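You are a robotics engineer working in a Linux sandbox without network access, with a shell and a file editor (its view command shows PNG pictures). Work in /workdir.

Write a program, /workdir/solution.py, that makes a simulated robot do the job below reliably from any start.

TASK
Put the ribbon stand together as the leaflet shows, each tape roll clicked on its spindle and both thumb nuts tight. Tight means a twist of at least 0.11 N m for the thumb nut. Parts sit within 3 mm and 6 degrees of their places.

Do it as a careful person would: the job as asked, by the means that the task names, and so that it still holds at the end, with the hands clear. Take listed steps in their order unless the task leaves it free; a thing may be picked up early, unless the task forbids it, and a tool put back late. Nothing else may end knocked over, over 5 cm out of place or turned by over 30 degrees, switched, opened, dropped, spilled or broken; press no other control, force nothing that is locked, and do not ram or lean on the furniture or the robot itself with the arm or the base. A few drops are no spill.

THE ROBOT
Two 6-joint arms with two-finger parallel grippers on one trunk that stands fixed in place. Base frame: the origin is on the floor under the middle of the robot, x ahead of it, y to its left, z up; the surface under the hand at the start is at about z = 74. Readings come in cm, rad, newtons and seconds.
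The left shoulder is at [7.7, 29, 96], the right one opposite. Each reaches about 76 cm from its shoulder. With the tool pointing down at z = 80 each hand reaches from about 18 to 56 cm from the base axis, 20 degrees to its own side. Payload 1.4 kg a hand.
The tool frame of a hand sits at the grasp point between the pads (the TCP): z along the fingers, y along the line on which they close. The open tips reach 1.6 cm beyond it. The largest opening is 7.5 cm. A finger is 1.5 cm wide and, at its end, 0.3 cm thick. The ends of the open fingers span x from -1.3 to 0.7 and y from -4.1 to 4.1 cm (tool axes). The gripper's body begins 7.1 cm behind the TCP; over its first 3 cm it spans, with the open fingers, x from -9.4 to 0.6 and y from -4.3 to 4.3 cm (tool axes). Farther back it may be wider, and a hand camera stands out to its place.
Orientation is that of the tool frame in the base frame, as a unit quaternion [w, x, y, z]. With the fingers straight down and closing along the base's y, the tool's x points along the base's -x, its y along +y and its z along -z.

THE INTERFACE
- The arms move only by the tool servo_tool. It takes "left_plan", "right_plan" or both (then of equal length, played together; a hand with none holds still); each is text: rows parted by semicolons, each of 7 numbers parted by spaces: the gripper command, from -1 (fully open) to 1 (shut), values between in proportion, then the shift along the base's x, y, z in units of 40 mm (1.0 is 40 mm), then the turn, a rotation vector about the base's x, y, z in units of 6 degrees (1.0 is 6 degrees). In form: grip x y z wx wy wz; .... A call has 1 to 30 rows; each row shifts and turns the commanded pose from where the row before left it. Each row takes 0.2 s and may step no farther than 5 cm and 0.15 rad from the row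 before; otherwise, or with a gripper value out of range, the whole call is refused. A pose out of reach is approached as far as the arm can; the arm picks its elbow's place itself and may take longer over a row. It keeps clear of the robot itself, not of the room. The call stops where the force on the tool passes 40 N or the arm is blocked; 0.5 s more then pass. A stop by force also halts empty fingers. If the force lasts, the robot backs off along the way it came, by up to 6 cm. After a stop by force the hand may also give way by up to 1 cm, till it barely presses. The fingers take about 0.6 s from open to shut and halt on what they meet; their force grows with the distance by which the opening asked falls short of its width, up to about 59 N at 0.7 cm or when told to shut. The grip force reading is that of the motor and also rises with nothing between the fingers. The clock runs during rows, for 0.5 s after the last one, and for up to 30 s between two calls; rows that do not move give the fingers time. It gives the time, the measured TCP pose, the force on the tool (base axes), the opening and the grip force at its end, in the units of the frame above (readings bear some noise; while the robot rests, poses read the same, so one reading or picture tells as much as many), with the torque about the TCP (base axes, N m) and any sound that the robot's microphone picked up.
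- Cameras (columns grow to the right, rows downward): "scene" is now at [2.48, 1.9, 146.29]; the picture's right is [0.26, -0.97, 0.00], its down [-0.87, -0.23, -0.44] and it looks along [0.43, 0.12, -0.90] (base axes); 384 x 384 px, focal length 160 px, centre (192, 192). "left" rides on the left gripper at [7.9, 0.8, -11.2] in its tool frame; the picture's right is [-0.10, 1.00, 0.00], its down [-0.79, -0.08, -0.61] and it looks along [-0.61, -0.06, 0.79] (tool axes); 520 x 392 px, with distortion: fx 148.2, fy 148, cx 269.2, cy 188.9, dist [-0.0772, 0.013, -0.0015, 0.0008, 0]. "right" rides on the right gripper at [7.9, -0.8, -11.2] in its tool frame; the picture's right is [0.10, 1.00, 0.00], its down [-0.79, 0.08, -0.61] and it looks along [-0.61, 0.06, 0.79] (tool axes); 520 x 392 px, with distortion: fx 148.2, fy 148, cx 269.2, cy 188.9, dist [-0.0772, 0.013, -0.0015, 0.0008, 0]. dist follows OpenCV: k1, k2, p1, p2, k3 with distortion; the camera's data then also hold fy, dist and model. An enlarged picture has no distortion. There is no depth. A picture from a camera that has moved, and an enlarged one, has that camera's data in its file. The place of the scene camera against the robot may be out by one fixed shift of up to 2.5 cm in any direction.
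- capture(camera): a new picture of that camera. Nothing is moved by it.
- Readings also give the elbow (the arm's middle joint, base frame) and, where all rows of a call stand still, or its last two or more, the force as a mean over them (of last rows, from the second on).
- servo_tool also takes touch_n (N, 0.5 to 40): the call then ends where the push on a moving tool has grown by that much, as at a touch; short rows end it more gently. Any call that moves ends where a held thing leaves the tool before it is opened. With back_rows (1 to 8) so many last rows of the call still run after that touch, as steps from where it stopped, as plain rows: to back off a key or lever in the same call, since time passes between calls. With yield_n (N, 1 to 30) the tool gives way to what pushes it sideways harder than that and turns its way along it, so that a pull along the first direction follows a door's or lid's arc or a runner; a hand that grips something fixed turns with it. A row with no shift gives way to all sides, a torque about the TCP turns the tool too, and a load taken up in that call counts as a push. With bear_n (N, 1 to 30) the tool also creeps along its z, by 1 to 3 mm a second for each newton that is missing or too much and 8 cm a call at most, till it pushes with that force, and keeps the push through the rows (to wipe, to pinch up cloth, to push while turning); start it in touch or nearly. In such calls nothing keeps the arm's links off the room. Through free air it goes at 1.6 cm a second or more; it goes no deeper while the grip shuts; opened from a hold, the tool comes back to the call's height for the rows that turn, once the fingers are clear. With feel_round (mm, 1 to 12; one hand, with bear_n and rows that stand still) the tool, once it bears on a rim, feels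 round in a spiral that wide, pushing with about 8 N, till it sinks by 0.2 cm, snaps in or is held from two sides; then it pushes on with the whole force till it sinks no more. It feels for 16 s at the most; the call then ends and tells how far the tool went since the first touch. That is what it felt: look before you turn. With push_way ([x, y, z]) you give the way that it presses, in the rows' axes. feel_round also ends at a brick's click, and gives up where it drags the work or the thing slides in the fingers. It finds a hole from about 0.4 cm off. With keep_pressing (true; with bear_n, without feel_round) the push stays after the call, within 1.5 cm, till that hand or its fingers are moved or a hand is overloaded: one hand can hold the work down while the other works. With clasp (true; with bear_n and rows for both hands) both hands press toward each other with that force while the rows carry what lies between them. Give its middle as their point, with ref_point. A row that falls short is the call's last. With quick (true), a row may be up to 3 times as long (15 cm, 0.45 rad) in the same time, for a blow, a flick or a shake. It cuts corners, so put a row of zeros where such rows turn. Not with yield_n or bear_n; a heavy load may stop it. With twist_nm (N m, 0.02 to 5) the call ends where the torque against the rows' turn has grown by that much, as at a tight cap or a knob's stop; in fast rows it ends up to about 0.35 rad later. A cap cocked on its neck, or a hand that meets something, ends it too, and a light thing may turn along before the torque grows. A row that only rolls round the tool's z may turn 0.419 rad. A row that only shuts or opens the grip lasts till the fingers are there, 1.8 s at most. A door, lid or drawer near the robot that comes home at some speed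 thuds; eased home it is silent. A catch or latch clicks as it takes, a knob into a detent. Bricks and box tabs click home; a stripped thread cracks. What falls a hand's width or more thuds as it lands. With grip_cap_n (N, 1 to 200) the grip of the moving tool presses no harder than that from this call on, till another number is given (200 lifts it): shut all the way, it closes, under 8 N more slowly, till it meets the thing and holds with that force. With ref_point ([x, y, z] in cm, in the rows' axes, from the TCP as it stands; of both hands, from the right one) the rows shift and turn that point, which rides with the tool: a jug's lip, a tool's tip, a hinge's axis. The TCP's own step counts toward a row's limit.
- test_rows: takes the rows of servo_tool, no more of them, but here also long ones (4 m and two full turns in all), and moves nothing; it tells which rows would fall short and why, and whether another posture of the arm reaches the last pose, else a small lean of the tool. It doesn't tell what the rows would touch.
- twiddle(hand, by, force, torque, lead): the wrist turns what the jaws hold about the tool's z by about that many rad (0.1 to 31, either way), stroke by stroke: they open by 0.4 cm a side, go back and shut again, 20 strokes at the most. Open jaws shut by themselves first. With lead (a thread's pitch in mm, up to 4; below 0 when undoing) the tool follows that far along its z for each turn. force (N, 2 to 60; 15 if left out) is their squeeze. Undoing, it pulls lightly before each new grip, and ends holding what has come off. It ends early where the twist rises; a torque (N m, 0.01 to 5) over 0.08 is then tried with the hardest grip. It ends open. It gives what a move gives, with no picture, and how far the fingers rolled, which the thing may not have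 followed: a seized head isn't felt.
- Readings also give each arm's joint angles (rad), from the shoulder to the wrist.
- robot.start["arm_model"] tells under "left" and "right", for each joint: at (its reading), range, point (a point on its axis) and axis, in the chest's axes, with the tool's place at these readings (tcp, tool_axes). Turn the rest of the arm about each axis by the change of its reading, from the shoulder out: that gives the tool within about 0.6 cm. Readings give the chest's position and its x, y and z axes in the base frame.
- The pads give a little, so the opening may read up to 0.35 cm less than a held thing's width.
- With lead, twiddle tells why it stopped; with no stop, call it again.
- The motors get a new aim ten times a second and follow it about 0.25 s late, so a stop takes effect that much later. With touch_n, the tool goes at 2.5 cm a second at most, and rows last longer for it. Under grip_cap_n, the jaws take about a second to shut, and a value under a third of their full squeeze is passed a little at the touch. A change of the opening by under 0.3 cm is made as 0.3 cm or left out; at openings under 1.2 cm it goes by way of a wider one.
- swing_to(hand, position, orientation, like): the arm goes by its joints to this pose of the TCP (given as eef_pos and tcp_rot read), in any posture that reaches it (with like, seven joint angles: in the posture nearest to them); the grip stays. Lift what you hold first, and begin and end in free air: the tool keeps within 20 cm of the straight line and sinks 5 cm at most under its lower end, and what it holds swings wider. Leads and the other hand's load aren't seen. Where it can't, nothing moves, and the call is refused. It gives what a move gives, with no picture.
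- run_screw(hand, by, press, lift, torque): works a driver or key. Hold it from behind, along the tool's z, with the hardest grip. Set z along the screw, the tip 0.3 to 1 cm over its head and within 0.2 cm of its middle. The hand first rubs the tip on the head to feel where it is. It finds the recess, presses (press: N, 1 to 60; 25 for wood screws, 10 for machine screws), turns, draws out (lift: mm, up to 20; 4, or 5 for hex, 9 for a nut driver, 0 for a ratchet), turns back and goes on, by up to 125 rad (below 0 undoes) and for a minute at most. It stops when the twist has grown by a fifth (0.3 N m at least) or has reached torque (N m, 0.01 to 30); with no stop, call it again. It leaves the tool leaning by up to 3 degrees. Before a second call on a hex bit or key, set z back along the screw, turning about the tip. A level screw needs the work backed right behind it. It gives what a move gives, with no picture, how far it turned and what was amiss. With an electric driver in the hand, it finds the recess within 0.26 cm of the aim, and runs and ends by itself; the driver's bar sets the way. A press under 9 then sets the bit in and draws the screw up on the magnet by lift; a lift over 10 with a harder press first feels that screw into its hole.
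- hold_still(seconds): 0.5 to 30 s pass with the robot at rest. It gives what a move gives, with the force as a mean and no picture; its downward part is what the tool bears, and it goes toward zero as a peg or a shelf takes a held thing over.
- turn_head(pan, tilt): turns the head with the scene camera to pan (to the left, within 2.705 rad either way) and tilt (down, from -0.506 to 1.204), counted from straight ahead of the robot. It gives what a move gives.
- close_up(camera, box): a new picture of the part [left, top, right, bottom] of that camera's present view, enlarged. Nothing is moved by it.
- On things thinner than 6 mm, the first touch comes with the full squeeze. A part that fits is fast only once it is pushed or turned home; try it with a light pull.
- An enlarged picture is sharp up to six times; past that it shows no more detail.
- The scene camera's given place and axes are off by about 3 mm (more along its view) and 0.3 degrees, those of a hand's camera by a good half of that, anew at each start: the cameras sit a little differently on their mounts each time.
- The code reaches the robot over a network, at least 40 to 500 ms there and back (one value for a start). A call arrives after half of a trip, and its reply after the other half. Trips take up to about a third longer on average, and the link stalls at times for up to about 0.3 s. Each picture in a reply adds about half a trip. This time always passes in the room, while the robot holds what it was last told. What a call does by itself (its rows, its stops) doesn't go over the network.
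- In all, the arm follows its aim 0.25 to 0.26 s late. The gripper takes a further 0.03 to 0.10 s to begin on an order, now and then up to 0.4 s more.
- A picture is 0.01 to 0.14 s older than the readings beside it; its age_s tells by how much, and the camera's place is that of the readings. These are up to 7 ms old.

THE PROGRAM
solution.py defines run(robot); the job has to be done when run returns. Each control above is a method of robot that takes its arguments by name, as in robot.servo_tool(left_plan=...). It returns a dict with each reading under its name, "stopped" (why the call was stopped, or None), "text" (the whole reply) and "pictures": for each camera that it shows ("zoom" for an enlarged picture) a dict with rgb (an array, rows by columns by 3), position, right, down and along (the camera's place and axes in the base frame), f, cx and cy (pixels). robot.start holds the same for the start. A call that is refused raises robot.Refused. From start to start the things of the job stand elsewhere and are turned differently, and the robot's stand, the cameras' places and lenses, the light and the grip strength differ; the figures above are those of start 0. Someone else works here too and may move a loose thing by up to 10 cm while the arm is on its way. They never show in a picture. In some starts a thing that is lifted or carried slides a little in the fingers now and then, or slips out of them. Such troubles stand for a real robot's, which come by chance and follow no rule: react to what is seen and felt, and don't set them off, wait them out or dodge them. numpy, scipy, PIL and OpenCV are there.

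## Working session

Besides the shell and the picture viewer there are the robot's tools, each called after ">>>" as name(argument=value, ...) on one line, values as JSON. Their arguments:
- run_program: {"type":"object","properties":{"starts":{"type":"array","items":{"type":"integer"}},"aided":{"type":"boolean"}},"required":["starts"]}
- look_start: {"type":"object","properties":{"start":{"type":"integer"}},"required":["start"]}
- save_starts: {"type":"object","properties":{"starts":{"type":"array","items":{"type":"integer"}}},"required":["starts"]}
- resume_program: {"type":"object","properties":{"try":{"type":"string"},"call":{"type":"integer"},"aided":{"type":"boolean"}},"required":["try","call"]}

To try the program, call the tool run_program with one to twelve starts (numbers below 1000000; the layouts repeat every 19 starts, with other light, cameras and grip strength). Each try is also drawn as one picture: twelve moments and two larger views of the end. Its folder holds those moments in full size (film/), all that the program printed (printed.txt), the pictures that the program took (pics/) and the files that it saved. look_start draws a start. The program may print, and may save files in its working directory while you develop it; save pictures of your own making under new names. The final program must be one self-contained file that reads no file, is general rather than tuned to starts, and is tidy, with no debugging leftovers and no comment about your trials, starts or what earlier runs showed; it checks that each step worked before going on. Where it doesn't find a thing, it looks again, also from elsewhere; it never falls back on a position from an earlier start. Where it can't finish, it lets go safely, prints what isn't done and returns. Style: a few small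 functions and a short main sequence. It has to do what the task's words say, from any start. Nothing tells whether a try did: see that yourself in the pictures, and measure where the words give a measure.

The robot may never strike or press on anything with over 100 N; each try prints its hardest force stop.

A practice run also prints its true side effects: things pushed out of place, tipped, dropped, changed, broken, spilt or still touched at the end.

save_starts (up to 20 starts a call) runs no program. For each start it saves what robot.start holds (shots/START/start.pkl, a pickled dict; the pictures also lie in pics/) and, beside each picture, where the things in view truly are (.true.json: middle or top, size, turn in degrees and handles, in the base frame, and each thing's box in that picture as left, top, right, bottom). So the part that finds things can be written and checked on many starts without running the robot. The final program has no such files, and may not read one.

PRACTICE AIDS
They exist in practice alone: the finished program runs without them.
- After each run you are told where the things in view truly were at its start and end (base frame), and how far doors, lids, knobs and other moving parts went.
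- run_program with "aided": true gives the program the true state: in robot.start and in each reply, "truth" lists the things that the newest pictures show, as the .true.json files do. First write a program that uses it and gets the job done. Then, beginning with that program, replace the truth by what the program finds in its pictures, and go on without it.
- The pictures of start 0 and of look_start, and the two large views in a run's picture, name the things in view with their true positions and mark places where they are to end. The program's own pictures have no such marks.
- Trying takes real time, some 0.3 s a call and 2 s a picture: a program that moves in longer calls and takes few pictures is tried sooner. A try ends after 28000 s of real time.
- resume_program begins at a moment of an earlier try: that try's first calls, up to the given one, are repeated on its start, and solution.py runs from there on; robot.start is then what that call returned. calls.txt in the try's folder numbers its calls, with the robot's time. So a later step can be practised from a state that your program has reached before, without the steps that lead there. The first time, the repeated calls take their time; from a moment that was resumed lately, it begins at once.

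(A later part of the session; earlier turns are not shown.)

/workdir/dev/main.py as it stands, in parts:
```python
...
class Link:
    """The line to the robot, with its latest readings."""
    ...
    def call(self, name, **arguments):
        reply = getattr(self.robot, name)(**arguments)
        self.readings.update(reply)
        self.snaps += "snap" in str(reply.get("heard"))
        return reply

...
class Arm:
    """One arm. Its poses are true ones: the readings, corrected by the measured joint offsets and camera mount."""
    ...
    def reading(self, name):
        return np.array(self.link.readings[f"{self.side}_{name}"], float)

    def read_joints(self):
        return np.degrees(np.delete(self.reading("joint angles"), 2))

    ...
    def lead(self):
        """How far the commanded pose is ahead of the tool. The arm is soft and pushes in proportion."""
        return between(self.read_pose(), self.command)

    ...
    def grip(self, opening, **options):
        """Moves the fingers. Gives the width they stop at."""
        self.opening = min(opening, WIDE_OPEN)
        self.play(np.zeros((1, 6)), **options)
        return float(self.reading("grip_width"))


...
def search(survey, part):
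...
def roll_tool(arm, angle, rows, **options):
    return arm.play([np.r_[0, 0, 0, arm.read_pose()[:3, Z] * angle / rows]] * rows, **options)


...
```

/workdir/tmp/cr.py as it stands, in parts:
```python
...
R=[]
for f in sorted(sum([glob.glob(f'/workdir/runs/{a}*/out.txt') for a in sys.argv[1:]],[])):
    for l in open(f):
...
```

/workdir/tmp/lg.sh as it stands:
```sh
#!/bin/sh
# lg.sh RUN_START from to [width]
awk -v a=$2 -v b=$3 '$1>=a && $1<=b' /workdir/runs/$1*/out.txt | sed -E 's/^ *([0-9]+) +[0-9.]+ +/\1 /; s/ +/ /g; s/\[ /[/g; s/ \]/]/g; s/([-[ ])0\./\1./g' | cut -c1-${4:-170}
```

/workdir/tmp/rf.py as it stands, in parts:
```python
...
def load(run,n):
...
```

```bash
cd /workdir && for f in runs/039*/out.txt runs/035*/out.txt; do awk '/pick \[/{p=$0} /pressed/{sub(/.*yaw/,"yaw",p); sub(/F.*/,"",p); s=$0; sub(/.*pressed/,"",s); print FILENAME, p, s}' $f; done | sed -E 's/runs\///; s/\/out.txt//; s/ +/ /g' | cut -c1-130; grep -h "take_stock \[" runs/039_start312/out.txt runs/039_start308/out.txt| cut -c1-90
```

```text
039_start304 yaw -45 tilt 1 [ 0.15 0.26 -5.54 0.26 1.29 -0.03] [-4.7 4.7 17.3]
039_start304 yaw -30 tilt 24 [ 0.21 -0.2 -4.67 -1.04 -2.33 0.41] [ 0.8 -2. 19.3]
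039_start306 yaw -45 tilt 1 [-0.05 0.12 -4.95 -0.25 0.06 -0.42] [-3.8 -2.1 22.5]
039_start306 yaw 135 tilt 1 [ 0.25 0.23 -2.89 0.58 -0.83 0.11] [-2.6 0.3 18.9]
039_start308 yaw 59 tilt 21 [-0.3 0.13 -8.12 0.63 0.89 0.38] [-8.1 6.6 24.1]
039_start308 yaw -15 tilt 55 [ -2.65 3.54 -10.33 6.1 8.52 -1.05] [-8.5 9.3 24. ]
039_start308 yaw 11 tilt 10 [-0.23 0.17 -5.3 0.36 0.06 -0.48] [-7.4 -4.1 21. ]
039_start312 yaw 1 tilt 30 [ 0.39 0.12 -4.84 0.34 0.76 0.46] [-9.6 10.8 18.2]
039_start312 yaw -72 tilt 45 [ -2.84 5.05 -10.65 13.86 8.65 -0.91] [-3.7 5.7 12.4]
039_start312 yaw -27 tilt 0 [-0.46 -0.17 -5.31 -0.02 0.68 -0.45] [-0.5 0.5 21.9]
039_start318 yaw 120 tilt 22 [-0.3 0.05 -0.37 -0.41 0.22 -0.36] [-1.9 0.7 7.2]
039_start318 yaw 18 tilt 20 [-0.13 0.1 -2.23 0.21 0.31 0.52] [-7.4 -2.6 29.2]
039_start319 yaw 29 tilt 30 [-0.04 0.35 -5.5 0.38 1.02 0.78] [-6.4 10. 19.3]
039_start319 yaw 8 tilt 38 [-2.86 4.14 -8.86 10.33 7.41 -1.39] [-2.6 5.8 13.9]
039_start321 yaw 135 tilt 2 [-0.09 0.1 -2.26 0.31 -0.12 0.56] [-2.3 -1.6 18.9]
039_start321 yaw 138 tilt 1 [-0.2 0.19 -2.29 0.53 -0.28 0.86] [-2.7 0.8 16.1]
039_start322 yaw -0 tilt 1 [ 0.24 -0.07 -3.53 -1.04 -0.7 -0.02] [-3.3 -4.3 18.3]
039_start322 yaw 62 tilt 30 [-0.96 1.76 -6.18 3.9 2.83 0.16] [-4.8 7.3 18.4]
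035_start118 yaw 24 tilt 20 [-0.23 0.17 -8.19 0.78 0.88 0.13] [-11. 9.8 24. ]
035_start118 yaw -15 tilt 51 [-2.11 2.1 -6.34 5.82 6.33 -1.1 ] [-4. 5. 11.2]
035_start119 yaw 15 tilt 0 [ 0.07 0.22 -2.81 -0.53 -0.44 0.33] [-5.7 -1.5 17. ]
035_start119 yaw -0 tilt 0 [ 0.2 0.26 -2.91 0.46 -0.73 0.27] [-2.9 0.1 17.8]
035_start198 yaw -30 tilt 30 [-0.04 0.78 -6.21 -0.12 2.27 0.84] [-6.9 7.5 17.3]
035_start198 yaw 34 tilt 45 [ -2.71 4.22 -10.6 11.43 8.88 -1.18] [-3.3 7.3 14.2]
035_start198 yaw 30 tilt 10 [-0.18 0.25 -4.25 0.33 0.15 0.3 ] [-7. -0.3 18.7]
035_start201 yaw 60 tilt 1 [-0.46 0.46 -6.8 0.38 3.03 -0.4 ] [-5.3 4.7 19.3]
035_start201 yaw 15 tilt 1 [ 0.37 0.23 -2.29 -0.15 -1.22 -0.06] [-4.1 -1.2 18.2]
035_start202 yaw 15 tilt 0 [ 0.19 -0.07 -4.15 -0.62 -0.73 -0.15] [-1.3 -2.2 19. ]
035_start202 yaw -105 tilt 12 [-0.59 0.52 -4.31 0.02 3.15 0.79] [-1.5 -2. 14.3]
035_start203 yaw 75 tilt 14 [-0.43 0.32 -7.32 -0.6 5.76 -0.17] [-7.1 9.1 18.3]
035_start203 yaw 45 tilt 1 [ 0.02 0.41 -0.4 0.54 0.32 0.25] [0.6 1.5 2.5]
035_start204 yaw 59 tilt 21 [-0.05 0.08 -0.35 -0.07 0.22 0.3 ] [-1.8 -0.4 3.9]
035_start204 yaw 15 tilt 30 [-0.07 0.01 -0.34 0.65 0.64 0.13] [-2.1 0.4 5. ]
035_start206 yaw 45 tilt 0 [ 0.03 0.24 -3.62 0.74 0.43 0.63] [ 0.8 0.5 10.5]
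035_start206 yaw -45 tilt 0 [ 0.1 0.41 -2.27 0.77 -0.41 0.39] [-1.4 0. 20.2]
  42   66.4  take_stock [8] base[52.9  2. ] tray[ 49.3 -16.2] red roll[36.6 15.4] green ro
 169  240.5  take_stock [9] base[37.3 14. ] tray[ 49.3 -16.2] red roll[32.7 44.1] green ro
 501  631.8    take_stock [10] base[37.3 14. ] tray[ 53.2 -20.7] pink spool[66.2 28.3] gol
  41   58.2  take_stock [8] base[55.7 13. ] tray[ 51.8 -11.6] red roll[41.4 13.9] green ro
 139  172.1  take_stock [9] base[37.7 12.5] tray[ 51.8 -11.6] red roll[38.  42.1] green ro
 643  772.6    take_stock [9] base[37.7 12.5] tray[ 54.8 -14.7] pink spool[74.3 38.3] gold
```

```bash
cd /workdir && sh tmp/lg.sh 039_start308 310 442 150 | grep -v "cross" | head -60
```

```text
311 lower [3] left -.21 err [.13 .05 .21 .21 -.22 .09] F[-.8 .8 .7] lead [.2 -.1 .1 -.1 -. .2]
312 pick [13] [50.92 -14.27 78.05] yaw 96 tilt 30 F[-.1 -.2 .7] w .5
312 insert right 
318 fit#83 bar 1 .78 d [-.38 -.4 -.19 -7.14 1.39 1.41] | true [31.9, 19.9, 83.6] y-89 t12 err [-.33 -.01 .99]
318 fit#84 bar 1 .81 d [-.39 -.32 .23 -8.28 1.02 1.47] | true [31.9, 19.9, 83.6] y-89 t12 err [-.35 .1 .81]
318 fit#85 base .72 d [.25 -.05 .18 .89 .45 -.04] | true [37.6, 12.1, 78.3] y-89 t0 err [-.16 .5 .18]
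321 lower [3] left .01 err [-.01 .08 -.01 3.42 -.08 .09] F[-1.8 -2.5 -1.] lead [.2 . .7 1.2 -.3 .2]
322 fit#86 bar 1 .89 d [.06 -.05 -.1 -.38 -.76 .37] | true [32.3, 19.8, 81.9] y-90 t8 err [-.18 -.03 .82]
322 fit#87 base .72 d [.17 -.09 .03 .1 .09 .07] | true [37.6, 12.1, 78.3] y-89 t0 err [.02 .41 .21]
328 lower [6] left .04 err [.06 .01 -.04 -.24 .03 -.16] F[1. 1.6 -.2] lead [.2 -.1 .4 .4 -. -.1]
332 lower [4] left 2.23 err [.21 -.14 -2.46 -.27 -.15 -.14] F[-2.9 -4.6 -.3] lead [.5 -.2 -.5 -.3 -.4 -.1]
333 wiggle [1] .7 [32.29 17.79 83.44] yaw 90 tilt 39 F[-2.2 -5.2 2.9]
335 lower [2] left 2.26 err [.15 -.1 -2.4 -.42 -.3 -.2] F[-2.8 -4.1 1.] lead [.5 -.2 -.4 -.6 -.7 -.4]
336 wiggle [1] 1.1 [32.24 17.71 83.35] yaw 90 tilt 39 F[-2.7 -3.7 3.1]
338 lower [2] left 2.18 err [.12 -.03 -2.33 .01 -.13 .03] F[.5 1. .6] lead [.3 -.2 -.4 -.4 -.5 -.1]
341 fit#88 bar 1 .90 d [-.02 -.12 .08 .28 -.27 .13] | true [32.4, 19.8, 82.7] y-90 t5 err [-.24 -.15 .97]
341 fit#89 base .72 d [-.08 .01 .22 1. .82 -.36] | true [37.6, 12.1, 78.3] y-89 t0 err [-.04 .42 .22]
346 lower [5] left .03 err [-.12 -.15 -.13 -.47 .42 .07] F[-3.1 -4. -1.1] lead [-.1 -.2 -.4 -.5 .6 .3]
347 fit#90 bar 1 .80 d [.05 .07 -.09 -1.01 .11 -.03] | true [32.7, 20.2, 82.3] y-91 t4 err [-.26 -.02 .79]
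347 fit#91 bar 1 .88 d [.05 .23 .21 -3.25 -.02 -.12] | true [32.7, 20.2, 82.3] y-91 t4 err [-.27 .19 .49]
347 fit#92 bar 1 .70 d [.05 .69 -.14 6.62 -.36 -.24] | true [32.7, 20.2, 82.3] y-91 t4 err [-.29 .39 -.48]
347 fit#93 base .68 d [-.02 .04 -.04 .14 -.01 -.23] | true [37.6, 12.1, 78.3] y-89 t0 err [-.05 .44 .18]
352 lower [5] left .94 err [.02 -.06 -1.05 .07 .11 .16] F[1.7 2.1 -.8] lead [-.1 -. -.4 -.4 .6 .5]
355 lower [3] left 3.35 err [-.09 -.3 -3.47 -.76 .87 -.5] F[1.6 1.8 -.4] lead [-.2 -.3 -.4 -.6 .9 .2]
356 wiggle [1] .7 [32.21 18.17 84.29] yaw 90 tilt 40 F[-2.9 -4.3 .]
359 lower [3] left 2.38 err [.06 -.12 -2.5 -.1 .1 -.27] F[-1.5 -2.4 -1.] lead [.2 -.2 -.4 -.4 .6 -.4]
360 wiggle [1] 1.1 [32.37 18.19 83.69] yaw 90 tilt 40 F[-3.6 -2.4 -.7]
362 lower [2] left 2.42 err [.17 -.24 -2.67 -.37 -.16 -.28] F[3.2 3.8 -1.2] lead [.3 -.3 -.6 -.5 .4 -.7]
366 fit#94 bar 1 .80 d [.03 .07 -.09 -.53 -.15 .02] | true [32.6, 19.9, 83.9] y-91 t3 err [-.12 .05 .73]
366 fit#95 base .73 d [.07 -.06 .21 1.03 .73 -.03] | true [37.6, 12.1, 78.3] y-89 t0 err [.01 .39 .21]
371 lower [5] left .10 err [.19 -. -.14 .06 -.27 -.24] F[3.1 3.4 -.6] lead [.1 .1 -.4 .1 . .2]
372 fit#96 bar 1 .81 d [.07 -.03 -.08 -.4 -.16 -.21] | true [32.4, 19.8, 82.4] y-91 t3 err [-.2 .09 .67]
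372 fit#97 base .71 d [-.04 .07 -.01 .02 .04 .09] | true [37.6, 12.1, 78.3] y-89 t0 err [-.03 .47 .19]
381 lower [9] left -.17 err [-.04 .12 .17 .06 .11 .31] F[.8 2.1 1.5] lead [-.1 -.1 -.7 -.2 .2 .4]
384 lower [3] left 2.12 err [-.09 .01 -2.27 -.35 -.33 -.11] F[-.8 -1.9 -1.9] lead [-.2 -. -.5 -.2 .1 .1]
385 wiggle [1] .7 [32.4 17.41 83.29] yaw 90 tilt 41 F[-1.2 -1.6 .3]
387 lower [2] left 1.98 err [-.01 -.14 -2.07 -.97 .04 -.39] F[-.6 -.4 -.9] lead [-.1 -.3 -.4 -.8 .4 -.4]
388 wiggle [1] 1.1 [32.39 17.26 83.34] yaw 90 tilt 41 F[-1.6 -.8 .7]
390 lower [2] left 2.00 err [-.02 -.09 -2.19 -.61 -.22 -.16] F[.4 1.2 -1.8] lead [-.1 -.2 -.5 -.5 .4 -.3]
394 fit#98 bar 1 .85 d [-.09 -.07 .17 1.35 .02 .29] | true [32.6, 19.5, 83.9] y-91 t3 err [-.36 .06 .89]
394 fit#99 base .74 d [-.13 .07 .19 1.02 .65 .3] | true [37.6, 12.1, 78.3] y-89 t0 err [-.16 .54 .19]
398 lower [4] left .08 err [-.06 -.21 -.08 -.38 .13 .] F[.3 -.3 .9] lead [-.2 -.2 -.7 -.8 .3 .5]
399 fit#100 bar 1 .85 d [. .07 -.1 -1.38 .22 -.07] | true [32.6, 20.2, 82.3] y-91 t3 err [-.42 .15 .67]
399 fit#101 base .70 d [-.07 -.04 . -.04 -.01 -.32] | true [37.6, 12.1, 78.3] y-89 t0 err [-.23 .51 .19]
403 lower [4] left .58 err [.07 .02 -.62 .18 .04 .08] F[3.2 4.2 -1.] lead [-.2 -.2 -.4 -.4 .5 .4]
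406 lower [3] left 2.87 err [.1 -.29 -3.02 -.93 .34 -.49] F[2.8 3.1 -.4] lead [-.1 -.4 -.5 -.8 .8 -.2]
407 wiggle [1] .7 [32.22 18.31 83.77] yaw 90 tilt 41 F[-1.4 -3.3 -.2]
409 lower [2] left 2.51 err [-.1 -.13 -2.7 -.76 .38 -.12] F[3.4 5.7 -1.3] lead [-.3 -.2 -.5 -.8 .7 .]
410 wiggle [1] 1.1 [32.11 18.23 83.72] yaw 90 tilt 41 F[-1.2 -2.2 -.6]
412 lower [2] left 2.34 err [. -.22 -2.44 -.74 .4 -.21] F[2. 2. .5] lead [-.1 -.2 -.4 -.8 .8 -.]
415 fit#102 bar 1 .78 d [.04 .38 -.23 .65 -.16 -.97] | true [32.0, 19.9, 83.6] y-91 t3 err [-.11 .35 .61]
415 fit#103 bar 1 .74 d [-.03 .01 .51 -.34 .66 -.06] | true [32.0, 19.9, 83.6] y-91 t3 err [-.16 -. .76]
415 fit#104 base .73 d [.2 -.1 .22 .9 .8 .07] | true [37.6, 12.1, 78.3] y-89 t0 err [-.02 .42 .22]
420 lower [5] left -.18 err [.07 .19 .21 -.01 -.05 -.1] F[1.3 1.5 -1.2] lead [-.1 . -.3 -.1 -. .3]
421 fit#105 bar 1 .92 d [-.06 -.24 .13 -.79 .14 .69] | true [32.4, 19.4, 82.3] y-90 t3 err [-.24 .12 .64]
421 fit#106 base .69 d [-.01 .05 -.05 .05 .01 .05] | true [37.6, 12.1, 78.3] y-89 t0 err [-.03 .46 .17]
426 lower [5] left .30 err [.04 .02 -.27 -.09 . -.04] F[.3 -.1 -.9] lead [.2 -.1 -.3 -.3 -.5 -.3]
430 lower [4] left 2.11 err [-.07 -.22 -2.24 -.56 -.07 .38] F[-.3 .3 .] lead [-.1 -.2 -.5 -.4 .1 .1]
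431 wiggle [1] .7 [32.68 17.22 83.43] yaw 89 tilt 41 F[-1.5 -2. .1]
433 lower [2] left 2.10 err [-.17 -.09 -2.31 -.27 -.23 .13] F[-2. -1.1 -1.1] lead [-.2 -.1 -.5 -. -.1 .5]
```

```bash
cd /workdir && sh tmp/lg.sh 039_start321 803 900 150 | head -48
```

```text
803 fit#146 base .75 d [-.19 -.17 -.01 .5 .67 -.07] | true [40.4, -1.8, 78.3] y-97 t0 err [.76 -.58 -.02]
803 fit#147 teal spool .93 d [.17 .24 -.03 -.21 -.88 7.24] | true [39.9, -11.0, 80.3] y-37 t0 err [.65 -.43 -.09]
803 offset [2] teal spool [.29 7.3]
803 ===== 16 install nut 1 real 845
803 route [0] nut 1 left spot None [.36 1. .24] None
803 pick left nut 1 
805 cross [2] right err [-.17 -.14 .05 -.34 .08 -.02] q [-44. 3. 97. 80. 90. -44.] lead [. . . . . .]
807 cross [2] left err [.21 -.33 -.21 -.12 -.55 -.1] q [20. 65. 49. 29. 92. 3.] lead [. . . . . .]
808 fit#148 nut 1 .90 d [-.17 .13 -.27 .42 -.21 4.41] 
814 lower [6] left -.34 err [.2 -.1 .34 -.23 -.7 .06] F[-2.8 .9 -.1] lead [-.1 . .1 -.1 .2 .2]
815 fit#149 nut 1 .84 d [-.12 -.05 .07 .11 -.22 .59] 
823 lower [8] left -.15 err [.02 .08 .15 .12 .25 -.04] F[1.1 .3 .9] lead [-.3 .2 -. .1 .8 -.3]
825 pick [22] [64.11 9.11 75.52] yaw -12 tilt 38 F[-1.1 . -.2] w 2.83
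825 insert left 
831 cross [4] left err [.22 -.05 -.01 .06 -.21 .18] q [38. 33. 92. 26. 64. -38.] lead [. . . . . .]
833 fit#150 nut 1 .75 d [-.08 .18 .18 -1.13 -.12 -1.72] 
833 fit#151 nut 1 .71 d [-.06 .13 .76 -1.14 -.19 -1.44] 
833 fit#152 base .78 d [-.14 -.41 -.03 -.12 -.12 .14] | true [40.4, -1.8, 78.3] y-97 t0 err [.75 -.78 -.03]
838 lower [5] left -.15 err [.08 -.09 .15 -.18 -.11 -.] F[-1.4 .4 .1] lead [.1 .1 -.4 .3 .5 .6]
839 fit#153 nut 1 .70 d [.06 . .01 -.08 -.19 -.13] 
839 fit#154 nut 1 .74 d [.04 -.05 .59 -.19 -.28 -1.02] 
839 fit#155 nut 1 .76 d [.06 -.05 1.19 -.19 -.21 -.28] 
839 fit#156 base .83 d [.06 .08 -.06 .19 .23 .01] | true [40.4, -1.8, 78.3] y-97 t0 err [.83 -.71 -.09]
845 lower [6] left .38 err [-.01 .2 -.48 .21 .2 .09] F[.3 -.3 -1.2] lead [.1 .4 -.4 .5 .7 .6]
848 lower [3] left 1.43 err [-.16 .31 -1.49 1.11 .44 -.2] F[.5 .2 .5] lead [-.2 .4 -.4 .8 .7 .3]
849 wiggle [1] .7 [41.59 -4.31 84.43] yaw -81 tilt 38 F[.4 -1.2 .2]
851 lower [2] left 1.44 err [-.15 .36 -1.53 1.22 1.25 .13] F[5.2 -2.1 .4] lead [-.3 .3 -.4 .9 .9 .3]
852 wiggle [1] 1.1 [41.44 -4.54 84.43] yaw -82 tilt 38 F[1.3 -.7 1.1]
854 lower [2] left 1.41 err [.12 .47 -1.52 1.07 .89 .16] F[4.3 -1.6 -.1] lead [-. .3 -.4 .5 .6 .3]
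857 fit#157 nut 1 .67 d [.03 .12 .05 -.06 .28 .22] 
857 fit#158 nut 1 .72 d [. -.04 .52 1.95 .67 -1.21] 
857 fit#159 nut 1 .67 d [.07 .12 1.23 .25 -.47 .97] 
857 fit#160 base .75 d [.05 .12 -.02 . -.03 .27] | true [40.4, -1.8, 78.3] y-97 t0 err [.87 -.58 -.02]
861 lower [4] left -.11 err [.02 -.02 .11 -.17 -.09 .09] F[-.2 -.1 -.1] lead [-.4 -.1 -.8 .1 .8 -.4]
862 fit#161 nut 1 .76 d [-.04 -.07 . .01 -.25 .15] 
862 fit#162 nut 1 .76 d [-.05 -.1 .6 -.05 -.17 .04] 
862 fit#163 nut 1 .74 d [-.04 -.09 1.2 -.06 -.23 .17] 
862 fit#164 base .84 d [-.05 -.1 -.04 .1 .16 -.2] | true [40.4, -1.8, 78.3] y-97 t0 err [.83 -.69 -.06]
867 lower [5] left .42 err [-.19 .01 -.44 .21 -.06 -.21] F[-2.3 . -.4] lead [-.2 -.1 -.3 -. .5 -.6]
870 lower [3] left 1.42 err [-.31 .09 -1.52 .67 .56 .46] F[-1.9 1. -1.2] lead [-.3 -. -.4 .3 .6 -.1]
871 wiggle [1] .7 [42.15 -4.45 84.43] yaw -82 tilt 38 F[-.2 .5 -.2]
873 lower [2] left 1.30 err [-.86 .22 -1.33 .77 1.19 .26] F[-1.9 1.8 -.3] lead [-.5 .2 -.3 .4 .8 -.3]
874 wiggle [1] 1.1 [42.54 -4.45 84.12] yaw -82 tilt 38 F[3.4 -1.6 .7]
876 lower [2] left 1.08 err [-1.2 .03 -1.2 .29 2.08 .2] F[-.8 -1. -.6] lead [-.3 . -.4 .2 .8 -.3]
879 fit#165 nut 1 .73 d [.03 .06 -.03 .19 -.41 -.05] 
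879 fit#166 nut 1 .81 d [. -.04 .53 -.04 .11 -.91] 
879 fit#167 nut 1 .78 d [.02 .01 1.15 .13 -.17 -.28] 
879 fit#168 base .78 d [-.06 -.02 -.02 -.06 -.01 .01] | true [40.4, -1.8, 78.3] y-97 t0 err [.76 -.7 -.02]
```

```bash
cd /workdir && cat tmp/ov.py; python3 tmp/ov.py 039_start321 3 1.0 149 153 156 161 164 166
```

```text
import sys,cv2,glob; sys.path.insert(0,'/workdir/dev'); from vis import montage
# ov.py RUN cols scale n n-m ...
d=glob.glob(f'/workdir/runs/{sys.argv[1]}*')[0]; ims=[]
for a in sys.argv[4:]:
    first=a.endswith('a'); a=a.rstrip('a'); lo,_,hi=a.partition('-')
    for n in range(int(lo),int(hi or lo)+1):
        im=cv2.imread(f'{d}/ov/{n:04d}.jpg'); ims+=[im[:,k:k+520] for k in range(0,520 if first else im.shape[1],520)]
montage(ims,int(sys.argv[2]),sc=float(sys.argv[3]))
```

View /workdir/tmp/a.png

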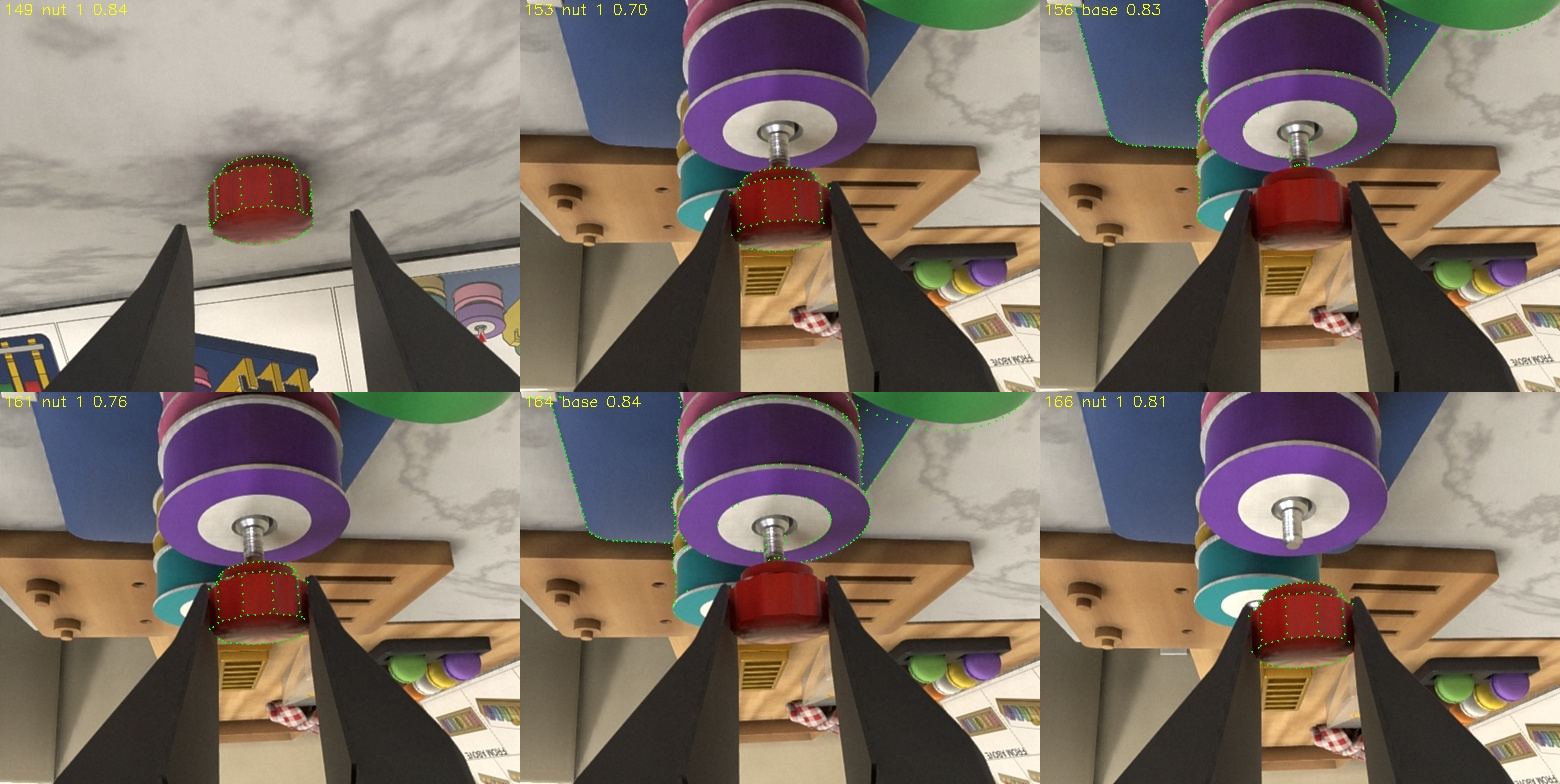

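```bash
cd /workdir && sh tmp/lg.sh 039_start318 733 758 200 | cut -c1-260; echo; sh tmp/lg.sh 039_start321 563 600 200 | grep -v cross; for s in 119 201 204; do grep -A12 "spool is not where" runs/035_start$s/out.txt | grep -E "FAILED|take_stock \[" | sed -E 's/base.*(pink spool\[[^]]*\]).*(teal spool\[[^]]*\]).*/\1 \2/' | cut -c1-120;  grep -m1 "take_stock \[" runs/035_start$s/out.txt | sed -E 's/base.*(pink spool\[[^]]*\]).*(teal spool\[[^]]*\]).*/\1 \2/'; done
```

```text
733 lower [5] left -.06 err [-.12 -.09 .06 .25 .17 -.04] F[-5.8 -.5 1.3] lead [. -.1 -.1 .1 .1 .2]
734 fit#134 purple spool 1.00 d [-.04 -.05 .03 .09 -.03 -.03] | true [50.7, 30.0, 75.1] y124 t0 err [-2.42 2.31 -.45]
736 lower [2] left -.03 err [-.07 .06 .03 -.13 .01 .07] F[1.1 .5 1.3] lead [-.1 -. . -.2 .2 .3]
737 pick [13] [48.38 32.22 75.58] yaw 30 tilt 1 F[2.7 -.3 .1] w 5.57
737 insert left 
740 STOPPED servo_tool stopped in row 1 (left hand): the held thing left the tool; the commanded pose is now the measured one
740 HEARD thud
740 FAILED the left arm was stopped on its way
740 recover 
740 take_stock 
741 cross [1] left err [-.06 -.01 .2 -.06 -.18 .03] q [-44. 3. 97. 80. 90. -44.] lead [. . . . . .]
748 take_stock [8] base[39. 4.8] tray[40.1 -22.7] purple spool[48.2 32.4] teal spool[55.9 23.1] nut 1[34.6 35.4] nut 2[56.8 11.6] yaw -84.7
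748 route [0] purple spool left spot None [.75 1. .71] None
748 pick left purple spool 
749 cross [1] left err [.19 .09 -.24 .16 -.16 .16] q [-. 49. 72. 59. 90. -30.] lead [. . . . . .]
750 fit#135 purple spool 1.00 d [-.75 -.32 -.46 -.25 .31 -.07] | true [49.7, 30.1, 75.1] y133 t0 err [-2.19 2. -.43]
754 lower [4] left -.12 err [.01 .05 .12 -.1 .26 .08] F[.9 .2 1.2] lead [-.1 -. -.2 -.5 .7 .2]
755 fit#136 purple spool .98 d [-.01 -.01 .04 .14 .22 -.02] | true [49.7, 30.1, 75.1] y133 t0 err [-2.2 2. -.39]
758 lower [3] left -.21 err [.05 .1 .21 .09 -.23 .06] F[-5.2 .3 .2] lead [. . .2 -.1 -. .2]

563 fit#105 gold spool .96 d [.03 -.24 .03 .18 .18 -.02] | true [48.3, 32.3, 75.1] y-154 t0 err [.61 -.01 -.55]
568 lower [5] left -.04 err [.09 . .04 -.06 -.15 .15] F[-.6 .1 1.3] lead [. -.1 .1 .1 -. -.5]
569 pick [17] [48.51 32.23 75.5] yaw 15 tilt 19 F[. . .2] w 5.5
569 insert left 
570 STOPPED servo_tool stopped in row 2 (left hand): the held thing left the tool; the commanded pose is now the measured one
570 FAILED the left arm was stopped on its way
570 recover 
572 take_stock 
580 take_stock [8] base[41.1 -2.2] tray[41.3 -26.2] gold spool[49.3 32.1] purple spool[63.8 27.2] teal spool[66.6 .3] nut 1[65. 9.] nut 2[31.1 8.5] yaw -98.0
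580 route [0] gold spool left spot None [.78 .93 .45] None
580 pick left gold spool 
582 fit#106 gold spool .94 d [-.77 -.2 -.61 .46 .02 -.23] | true [48.0, 32.4, 75.1] y-151 t0 err [.52 -.46 -.58]
587 lower [5] left -.05 err [.07 -.04 .05 -.09 -.09 .03] F[-.7 -.1 1.6] lead [-.1 .1 -.2 . .3 .7]
588 fit#107 gold spool .94 d [-.02 -.05 .07 -.01 .04 -.01] | true [48.0, 32.4, 75.1] y-151 t0 err [.5 -.51 -.51]
590 lower [2] left -.04 err [.02 -.05 .04 .23 .07 -.24] F[.4 .1 .6] lead [-.2 .1 -.3 .2 .6 .5]
591 pick [11] [48.46 32.09 75.66] yaw -90 tilt 20 F[-1.6 -.2 .9] w 5.58
591 insert left 
600 fit#108 gold spool .93 d [-.02 .1 .06 .23 .01 -.15] | true [39.8, -10.8, 85.9] y-129 t1 err [.62 -.67 .24]
600 fit#109 base .89 d [.11 -.29 . -.18 .38 -.24] | true [40.4, -1.8, 78.3] y-97 t0 err [.89 -.69 .]
 890 1123.7  FAILED the teal spool is not where it was
 902 1133.6    take_stock [10] base[43.9 -6.3] tray[ 45.8 -30.1] teal spool[57.5 20.1] nut 1[39.2 21.2] nut 2[25.8 -0.7]
  42   61.5  take_stock [8] pink spool[60.1 26.2] teal spool[64.3 16.6]
 576  666.6  FAILED the pink spool is not where it was
 588  675.5    take_stock [10] pink spool[65.6 33.3] teal spool[58.8  1. ]
 798  902.1  FAILED the teal spool is not where it was
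 808  910.4    take_stock [8] base[40.8  5.1] tray[ 38.3 -20.1] teal spool[59.1  1.1] nut 1[46.7 34.5] nut 2[27.6 24.9] 
  39   59.5  take_stock [8] pink spool[65.5 33.3] teal spool[59.   1.1]
 481  555.8  FAILED the pink spool is not where it was
 493  564.5    take_stock [10] pink spool[64.9 31.1] teal spool[55.6 23.3]
 701  784.9  FAILED the teal spool is not where it was
 712  792.5    take_stock [9] base[39.9  4.1] tray[ 39.4 -22.8] teal spool[55.5 23.2] nut 1[56.5 11.8] nut 2[34.3 35.5] 
  40   59.2  take_stock [8] pink spool[64.8 31.1] teal spool[55.6 23.3]
```

```bash
cd /workdir && for f in runs/039*/out.txt; do python3 - $f <<'E'
import sys,re
o=[];stop=False
for l in open(sys.argv[1]):
    if ' tighten' in l: o.append('\n  ')
    if 'STOPPED' in l and 'torque' in l: stop=True
    m=re.search(r'roll_tool \[\d+\] (\d+) .*yaw (\S+).*T\[(.*?)\] w(\S+)',l)
    if m: o.append(f"{'S' if m[1]=='68' else ''}{m[2]}{'!' if stop else ''}:{float(m[3].split()[2]):.2f}".replace('0.','.')); stop=False
print(sys.argv[1][5:17],' '.join(o))
E
done
```

```text
039_start304 
   -116:.08 -115:.05 -115:.09 -115:.10 -115:.07 -115:.08 -115:.06 -116:.07 -115:.09 -115:.05 -115:.10 4!:-.23 S64!:.03 
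   -108:.14 -109:.10 -107:.10 -108:.06 -107:.09 -107:.09 -108:.13 -107:.10 -107:.12 -107:.10 -108:.09 11!:-.18 S73!:-.05
039_start306 
   -117:.08 -116:.06 -117:.05 -117:.09 -116:.05 -117:.11 -117:.05 -116:.09 -116:.07 -116:.03 -117:.07 11!:-.23 S63!:-.17 
   -115:.09 -114:.05 -114:.09 -115:.06 -115:.08 -115:.06 -115:.03 -115:.06 -115:.07 -114:.07 -115:.05 11!:-.07 S65!:-.21
039_start308 
   -125:.08 -125:.07 -124:.06 -125:.12 -125:.08 -124:.10 -125:.06 -125:.08 -125:.08 -125:.07 -125:.08 -3!:-.23 S49!:-.10 
   -133:.10 -133:.06 -133:.08 -133:.09 -133:.04 -133:.06 -133:.08 -133:.09 -133:.08 -133:.05 -133:.07 -15!:-.18 S44!:-.08
039_start312 
   -119:.06 -119:.08 -119:.06 -119:.08 -119:.06 -119:.08 -120:.04 -119:.10 -119:.07 -119:.01 -119:.07 -6!:-.20 S57!:-.18 
   -114:.08 -114:.04 -114:.07 -113:.05 -114:.07 -113:.03 -114:.08 -115:.04 -114:.05 -114:.07 -114:.05 8!:-.22 S64!:-.13
039_start318 
   -134:.04 -134:.03 -133:.08 -133:.06 -134:.03 -133:.06 -134:.06 -133:.04 -133:.05 -134:.07 -133:.04 -4!:-.19 S44!:-.06 
   -58:.06 -58:.04 -58:.04 -57:.08 -58:.07 -58:.05 -58:.05 -57:.08 -58:.06 -58:.01 -57:.05 76!:-.08 S110!:-.04
039_start319 
   -136:.04 -136:.08 -136:.06 -135:.05 -136:.07 -135:.08 -135:.05 -135:.06 -136:.03 -135:.08 -136:.07 -11!:-.15 S40!:-.07 
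   -57:.09 -57:.06 -56:.03 -56:.07 -56:.07 -56:.05 -56:.01 -56:.05 -55:.06 -56:.07 -56:.06 64!:-.16 S122!:-.03
039_start321 
   -58:.01 -58:.06 -58:.06 -58:.03 -57:.03 -58:.03 -57:.03 -57:.09 -57:.06 -58:.06 -57:.04 59!:-.16 S120!:-.06 
   -66:.05 -65:.03 -65:.05 -65:.04 -65:.02 -65:.07 -65:.07 -66:.10 -65:.06 -66:.03 -65:.08 52!:-.20 S110!:-.19
039_start322 
   -120:.03 -120:.03 -120:.02 -120:.00 -120:.05 -120:.07 -121:.06 -120:.03 -120:.06 -120:.05 -120:.05 11!:-.22 S57!:-.10 
   -109:.02 -110:.04 -110:.06 -110:.06 -110:.04 -110:.07 -110:.05 -110:.05 -110:.06 -110:.05 -109:.11 22!:-.17 S70!:.00
```

```bash
cd /workdir && sh tmp/lg.sh 039_start306 925 950 140; sh tmp/lg.sh 039_start306 1055 1070 140;  sed -n '935,948p' runs/039_start306/calls.txt; cat runs/038_start204/solution.py | tail -40
```

```text
925 roll_tool [1] 190 [41.69 15.5 83.87] yaw -116 tilt 1 F[1.2 -2.1 2.] T[.01 -.29 .03] w2.86
935 roll_tool [1] 190 [41.65 15.42 83.89] yaw -117 tilt 0 F[1.5 -2.6 2.8] T[-.08 .01 .07] w2.88
940 STOPPED servo_tool stopped in row 4 (left hand): the torque grew by the amount asked; the commanded pose is now the measured one
940 roll_tool [1] 190 [41.58 15.51 83.76] yaw 11 tilt 0 F[2.2 -.2 1.2] T[-.27 -.1 -.23] w2.82
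943 fit#182 nut 1 .93 d [-.01 -.01 -.02 .09 .05 -1.54] | true [42.3, 14.4, 82.5] y87 t0 err [-.76 1.03 -.04]
946 STOPPED servo_tool stopped in row 6 (left hand): the torque grew by the amount asked; the commanded pose is now the measured one
946 roll_tool [1] 68 [41.47 15.35 83.66] yaw 63 tilt 1 F[-.6 .3 .9] T[-.05 -.08 -.17] w2.82
948 ===== 17 install nut 2 real 1626
948 route [0] nut 2 left spot None [.71 1. .71] None
948 pick left nut 2 
950 cross [2] left err [-.03 -.03 -.18 . .64 -.18] q [-. 5. 141. 33. 90. 79.] lead [. . . . . .]
1057 STOPPED servo_tool stopped in row 4 (left hand): the torque grew by the amount asked; the commanded pose is now the measured one
1058 roll_tool [2] 190 [49.24 14.16 83.88] yaw 11 tilt 1 F[3.4 -1.3 .4] T[. .04 -.07] w2.81
1062 fit#195 nut 2 .91 d [-.02 -.05 -.04 .05 -.02 -4.41] 
1064 STOPPED servo_tool stopped in row 6 (left hand): the torque grew by the amount asked; the commanded pose is now the measured one
1064 roll_tool [1] 68 [48.9 14.16 83.45] yaw 65 tilt 1 F[3.6 -1.8 .5] T[.05 .17 -.21] w2.83
1068 cross [2] left err [.12 .12 -.06 .62 -.43 -.16] q [-44. 3. 97. 81. 90. -44.] lead [. . . . . .]
1068 END real 2073
935 1244.9 s servo_tool
936 1246.1 s servo_tool
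937 1248.8 s servo_tool
938 1249.8 s servo_tool
939 1251.0 s servo_tool
940 1253.2 s servo_tool
941 1254.3 s servo_tool
942 1257.2 s servo_tool
943 1257.5 s close_up
944 1258.7 s servo_tool
945 1259.9 s servo_tool
946 1262.6 s servo_tool
947 1263.8 s servo_tool
948 1265.4 s servo_tool
    """Does a step, and tries it again in other ways if it fails."""
    for attempt in range(6):
        try:
            cell.variety = min(0.35 * attempt, 0.9)
            if attempt:
                recover(cell)
            return step(cell, *arguments)
        except Failed as failure:
            reason = failure
            log("FAILED", failure)  #DEV
    raise reason


def run(robot):
    cell = Cell(robot)
    places = leaflet(cell)
    left = list(places)
    try:
        persist(cell, calibrate)
        persist(cell, take_stock)
        persist(cell, site_base, places)
        while left:
            persist(cell, install, left[0], places[left[0]])
            left.pop(0)
    except Failed as failure:
        print(f"Stopped: {failure}. Not done: {', '.join(part.name for part in left)}.")
    for arm in cell.arms:
        park(cell, arm)
def run(robot):
    import pickle
    np.set_printoptions(precision=1,suppress=True,linewidth=200)
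    robot.start['pictures']=pickle.load(open('/workdir/runs/035_start204/st/start.pkl','rb'))['pictures']
    link=Link(robot); arm=Arm(link,'left'); arm.offsets=np.array([-2.81, -.7 , 2.08, 3.78, .12, -.43])
    def show(s): print(s,link.readings['t'],arm.read_joints(),arm.reading('force'),arm.reading('eef_pos'),'lead',arm.lead())
    show('0'); goal=arm.forward(np.array([34,67,32,79,90,40.]))
    arm.opening=2.8
    for dz in (3,0):
        q=arm.inverse(shift(z=dz)@goal); print('goal',q-arm.offsets)
        arm.glide(q); show('glide'); print([l[:200] for l in link.readings['text'].split('\n') if not l.startswith(('left_','right_','truth','chest','head'))])
        for k in range(2): link.call('hold_still',seconds=0.5); show('still')
```

```bash
cd /workdir && cp dev/main.py solution.py && cat >> solution.py <<'E'

def run(robot):
    import pickle
    np.set_printoptions(precision=2,suppress=True,linewidth=200)
    robot.start['pictures']=pickle.load(open('/workdir/runs/039_start306/st/start.pkl','rb'))['pictures']
    link=Link(robot); arm=Arm(link,'left'); arm.opening=0
    def show(s):
        r=link.call('close_up',camera='left',box=[200,130,340,240])
        print(s,'q6 %.1f'%arm.read_joints()[5],'lead %.1f'%arm.lead()[5],'T %.2f'%arm.reading('ft_torque')[2],[(t['centre'],round(t['yaw'],1)) for t in r['truth'] if 'nut' in t['name']],r.get('heard') or '')
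    show('0')
    for k in range(8):
        r=roll_tool(arm,3,1); show(f"+3 {r.get('heard')}")
    arm.grip(4.4); show('open')
E
```

```text
(no output)
```

>>> resume_program(try="039_start306", call=946, aided=true)

```text
start 306: the program ran to its end; ended at 1277 s after 19 calls; force stops 0; side effects: none; picture: runs/040_start306/film.png
truly, at the start (base frame, cm): ribbon stand base middle [53.6, 4.8, 78.3], turned -47.0 degrees; stand cheek middle [53.2, -15.3, 77.7], turned -93.0 degrees; stand cheek middle [53.0, -19.5, 77.7], turned -93.0 degrees; stand cheek middle [52.7, -23.7, 77.7], turned -93.0 degrees; tear bar middle [44.3, -20.1, 76.5], turned -93.0 degrees; tape spindle middle [39.7, -15.8, 77.0], turned -93.0 degrees; tape spindle middle [39.3, -23.3, 77.0], turned -93.0 degrees; pink ribbon spool middle [38.0, 27.9, 75.1], turned 139.0 degrees; gold ribbon spool middle [45.2, 37.7, 75.1], turned -94.0 degrees; purple ribbon spool middle [71.3, 36.5, 75.1], turned 111.0 degrees; teal ribbon spool middle [58.2, 30.5, 75.1], turned -55.0 degrees; spacer ring middle [33.7, -15.5, 77.0], turned -93.0 degrees; spacer ring middle [33.3, -23.0, 77.0], turned -93.0 degrees; red tape roll middle [33.5, 3.1, 74.9], turned -86.0 degrees; green tape roll middle [35.0, -5.7, 74.9], turned 90.0 degrees; thumb nut middle [34.7, 11.7, 74.9], turned -72.0 degrees
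truly, at the end (base frame, cm): ribbon stand base middle [40.4, 14.3, 78.3], turned -12.0 degrees; stand cheek middle [29.4, 16.3, 78.1], turned -12.0 degrees; stand cheek middle [33.0, 15.5, 78.1], turned -12.0 degrees; stand cheek middle [36.5, 14.7, 78.1], turned -12.0 degrees; tear bar middle [32.0, 11.1, 80.0], turned 168.0 degrees; tape spindle middle [31.8, 18.1, 80.2], turned -102.0 degrees; tape spindle middle [35.3, 17.3, 80.2], turned -103.0 degrees; pink ribbon spool middle [42.2, 14.4, 77.3], turned 143.0 degrees; gold ribbon spool middle [49.6, 12.8, 77.3], turned -151.0 degrees; purple ribbon spool middle [42.3, 14.5, 80.3], turned 56.0 degrees; teal ribbon spool middle [49.6, 12.9, 80.3], turned 80.0 degrees; spacer ring middle [42.3, 14.3, 78.8], turned 2.0 degrees; spacer ring middle [49.5, 12.8, 78.8], turned -56.0 degrees; red tape roll middle [31.8, 18.1, 80.2], turned -102.0 degrees; green tape roll middle [35.3, 17.3, 80.2], turned -103.0 degrees; thumb nut middle [42.3, 14.4, 82.5], turned 78.0 degrees
0 q6 78.0 lead 0.0 T -0.17 [([42.3, 14.4, 82.5], 78.0)] 
+3 None q6 77.2 lead -2.1 T 0.38 [([42.3, 14.4, 82.5], 77.0)] 
+3 None q6 75.9 lead -3.8 T 0.76 [([42.3, 14.4, 82.5], 77.0)] 
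+3 None q6 74.3 lead -5.2 T 0.96 [([42.3, 14.4, 82.5], 77.0)] 
+3 None q6 71.8 lead -5.6 T 0.80 [([42.3, 14.4, 82.5], 77.0)] 
+3 None q6 68.2 lead -5.0 T 0.70 [([42.3, 14.4, 82.5], 77.0)] 
+3 None q6 65.0 lead -4.8 T 0.63 [([42.3, 14.4, 82.5], 77.0)] 
+3 None q6 61.2 lead -3.8 T 0.47 [([42.3, 14.4, 82.5], 77.0)] 
+3 None q6 57.5 lead -2.9 T 0.37 [([42.3, 14.4, 82.5], 77.0)] 
open q6 55.4 lead -0.8 T 0.06 [([42.3, 14.4, 82.5], 78.0)]
```

```bash
cd /workdir; sh tmp/lg.sh 039_start319 436 490 175 | cut -c1-175; echo; sh tmp/lg.sh 039_start318 360 425 140 | grep -v wiggle | head -32
```

```text
437 TEXT ['left hand out of reach, approached as far as the arm can: row 1 (row 1: the arm is stretched; short by .5 cm and .0 rad)']
443 TEXT ['left hand out of reach, approached as far as the arm can: row 1 (row 1: the arm is stretched; short by .4 cm and .017 rad)']
448 lower [16] left .03 err [.06 -1.91 -.03 -.12 .14 .17] F[1.2 -3.2 .5] lead [.4 -1.1 .1 -.2 .1 -.2]
449 fit#73 green roll .87 d [.09 -.03 -.05 .33 -.28 -.03] | true [36.7, -28.2, 77.0] y-14 t0 err [-.95 -.89 .54]
468 lower [19] left 1.32 err [.08 -1.75 -1.46 .94 .18 -.23] F[.7 -2.1 .8] lead [.1 -.7 -.4 .9 .8 -.5]
468 FAILED the fingers don't get down to the green roll
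468 recover 
472 take_stock 
474 cross [2] left err [-.19 -.08 -.21 .37 .18 -.13] q [-45. 4. 96. 81. 90. -44.] lead [. . . . . .]
481 take_stock [9] base[36.8 3.4] tray[41.5 -25.] pink spool[41.2 37.] gold spool[62.4 34.8] purple spool[27.2 29.4] teal spool[27.4 18.9] nut 1[50.8 27.4] nut 2[64.9 25.6] ya
481 route [0] green roll right spot [56.87 1.94] [.37 .72 .21] .5358021318424093
481 pick right green roll 
482 cross [1] right err [-. .2 .02 .38 -.61 .49] q [-14. -. 155. -11. 54. -38.] lead [. . . . . .]
484 fit#74 tray .69 d [-.2 -.09 -.01 -.46 .2 -.19] 
487 lower [3] left -.03 err [.03 -.05 .03 -.18 .02 -.34] F[.5 . -.2] lead [-.1 -.3 -.2 -.4 .9 -.8]
488 fit#75 green roll .89 d [-.11 -.22 -.11 .22 -.18 .01] | true [36.7, -28.2, 77.0] y-21 t0 err [-1.13 -1.08 -.07]

362 cross [2] right err [-.23 -.17 -.49 .03 .06 -.37] q [6. -4. 148. 7. 84. -10.] lead [. . . . . .]
364 fit#64 green roll .98 d [-.06 .18 .18 .16 -.04 .44] | true [33.4, -27.3, 82.2] y167 t0 err [.47 1.13 .02]
364 fit#65 tray .79 d [.09 -.03 -.02 .32 -.03 -.78] 
369 lower [5] left -.07 err [-.06 .03 .07 .06 .23 .17] F[.6 .4 -.1] lead [.2 .1 -.2 -.1 .8 .7]
370 fit#66 green roll .96 d [.03 -.03 .01 -.22 .01 .04] | true [33.4, -27.7, 79.6] y165 t0 err [.43 1.15 -.05]
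370 fit#67 tray .78 d [.22 .33 -.23 .28 -.18 .53] 
380 lower [10] left .50 err [-.12 -.01 -.55 .07 .86 .21] F[1.6 -.5 -.3] lead [-.3 -.1 -.4 -.4 1.4 .3]
383 lower [3] left 3.11 err [-.73 -.09 -3.2 -.31 3.19 .01] F[.9 .9 1.8] lead [-.3 -.2 -.4 -.9 1.2 .4]
386 lower [2] left 3.07 err [-.74 -.2 -3.14 -.67 6.4 .08] F[-1.2 -.7 2.9] lead [-.2 -.4 -.4 -1.1 1.5 .1]
389 lower [2] left 3.06 err [-.84 .06 -3.12 -.25 9.28 .11] F[2.5 .3 -.6] lead [-.2 -.2 -.4 -1. 1.5 .2]
393 fit#68 green roll .94 d [-.3 -.06 .12 -3.08 10.73 -.04] | true [32.9, -27.5, 80.9] y165 t12 err [.37 1.04 .02]
393 fit#69 tray .76 d [-.14 -.25 -.05 .03 .1 -.39] 
396 lower [3] left -.02 err [-.09 -.01 .02 .03 -3.32 .5] F[.1 -.1 .9] lead [-.3 -.1 -.1 .1 .1 -.1]
397 fit#70 green roll .96 d [.01 .04 -.01 .11 .03 .05] | true [33.5, -27.5, 79.5] y165 t4 err [.41 1.13 .05]
397 fit#71 tray .71 d [.29 .23 -.14 .43 -.13 .15] 
408 lower [11] left .42 err [-.4 -.03 -.43 -.26 1.24 -.15] F[-2.6 -.5 3.9] lead [-.3 -.2 -.3 -.4 1. -.4]
411 lower [3] left 3.00 err [-1.14 -.1 -3.1 -.82 3.24 .28] F[-2.8 .8 4.4] lead [-.5 -.3 -.4 -1.1 1.2 -.4]
414 lower [2] left 2.62 err [-1.02 .01 -2.67 -.56 3.28 .26] F[-3.2 .6 1.7] lead [-.4 -.2 -.4 -.9 .6 -.3]
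418 lower [3] left 1.99 err [-1.84 -.14 -2.1 -.49 7.45 .1] F[-.7 .3 -.8] lead [-.4 -.3 -.4 -.9 1.1 -.5]
422 fit#72 green roll .34 d [.27 .07 .17 2.5 -2.58 .1] | true [32.8, -27.9, 81.3] y152 t51 err [1.22 1.36 -.31]
422 fit#73 green roll .30 d [.46 .09 .55 .29 .99 -.23] | true [32.8, -27.9, 81.3] y152 t51 err [1.47 1.42 -.52]
422 fit#74 green roll .32 d [-.02 -.01 .07 4.6 -9.43 .22] | true [32.8, -27.9, 81.3] y152 t51 err [.82 1.25 -1.62]
422 FAILED the green roll can't be seen in the hand
422 recover 
422 put_down right 
424 cross [1] right err [.01 -.18 -1.21 -.23 .19 .07] q [21. 46. 88. 4. 83. -8.] lead [. . . . . .]
425 fit#75 green roll .43 d [.23 .17 .19 3.78 -1.14 -.3] | true [57.2, -10.9, 79.9] y169 t50 err [.33 2.86 -.06]
425 fit#76 green roll .38 d [.15 .12 .81 3.75 -.86 .39] | true [57.2, -10.9, 79.9] y169 t50 err [.26 2.81 -.04]
425 fit#77 green roll .39 d [.14 .07 .04 7.31 -8.1 .17] | true [57.2, -10.9, 79.9] y169 t50 err [.13 2.71 -1.42]
```

```bash
cd /workdir && python3 tmp/ov.py 039_start318 3 1.0 65 67 69a 71 72; sh tmp/lg.sh 039_start319 425 437 175
```

```text
425 HEARD snap
425 pressed [-2.86 4.14 -8.86 10.33 7.41 -1.39] [-2.6 5.8 13.9]
429 route [0] green roll left spot [30.3 39.1] [.43 .72 .24] .7178961271178381
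429 pick left green roll 
430 cross [1] left err [-.32 .34 -.4 .87 .15 .42] q [69. 60. 56. 26. 117. 31.] lead [. . . . . .]
432 fit#71 tray .33 d [1.73 2. .46 -.6 -. -3.49] 
432 fit#72 tray .81 d [2.07 -3.73 .53 -.89 -. 4.96] 
437 TEXT ['left hand out of reach, approached as far as the arm can: row 1 (row 1: the arm is stretched; short by .5 cm and .0 rad)']
```

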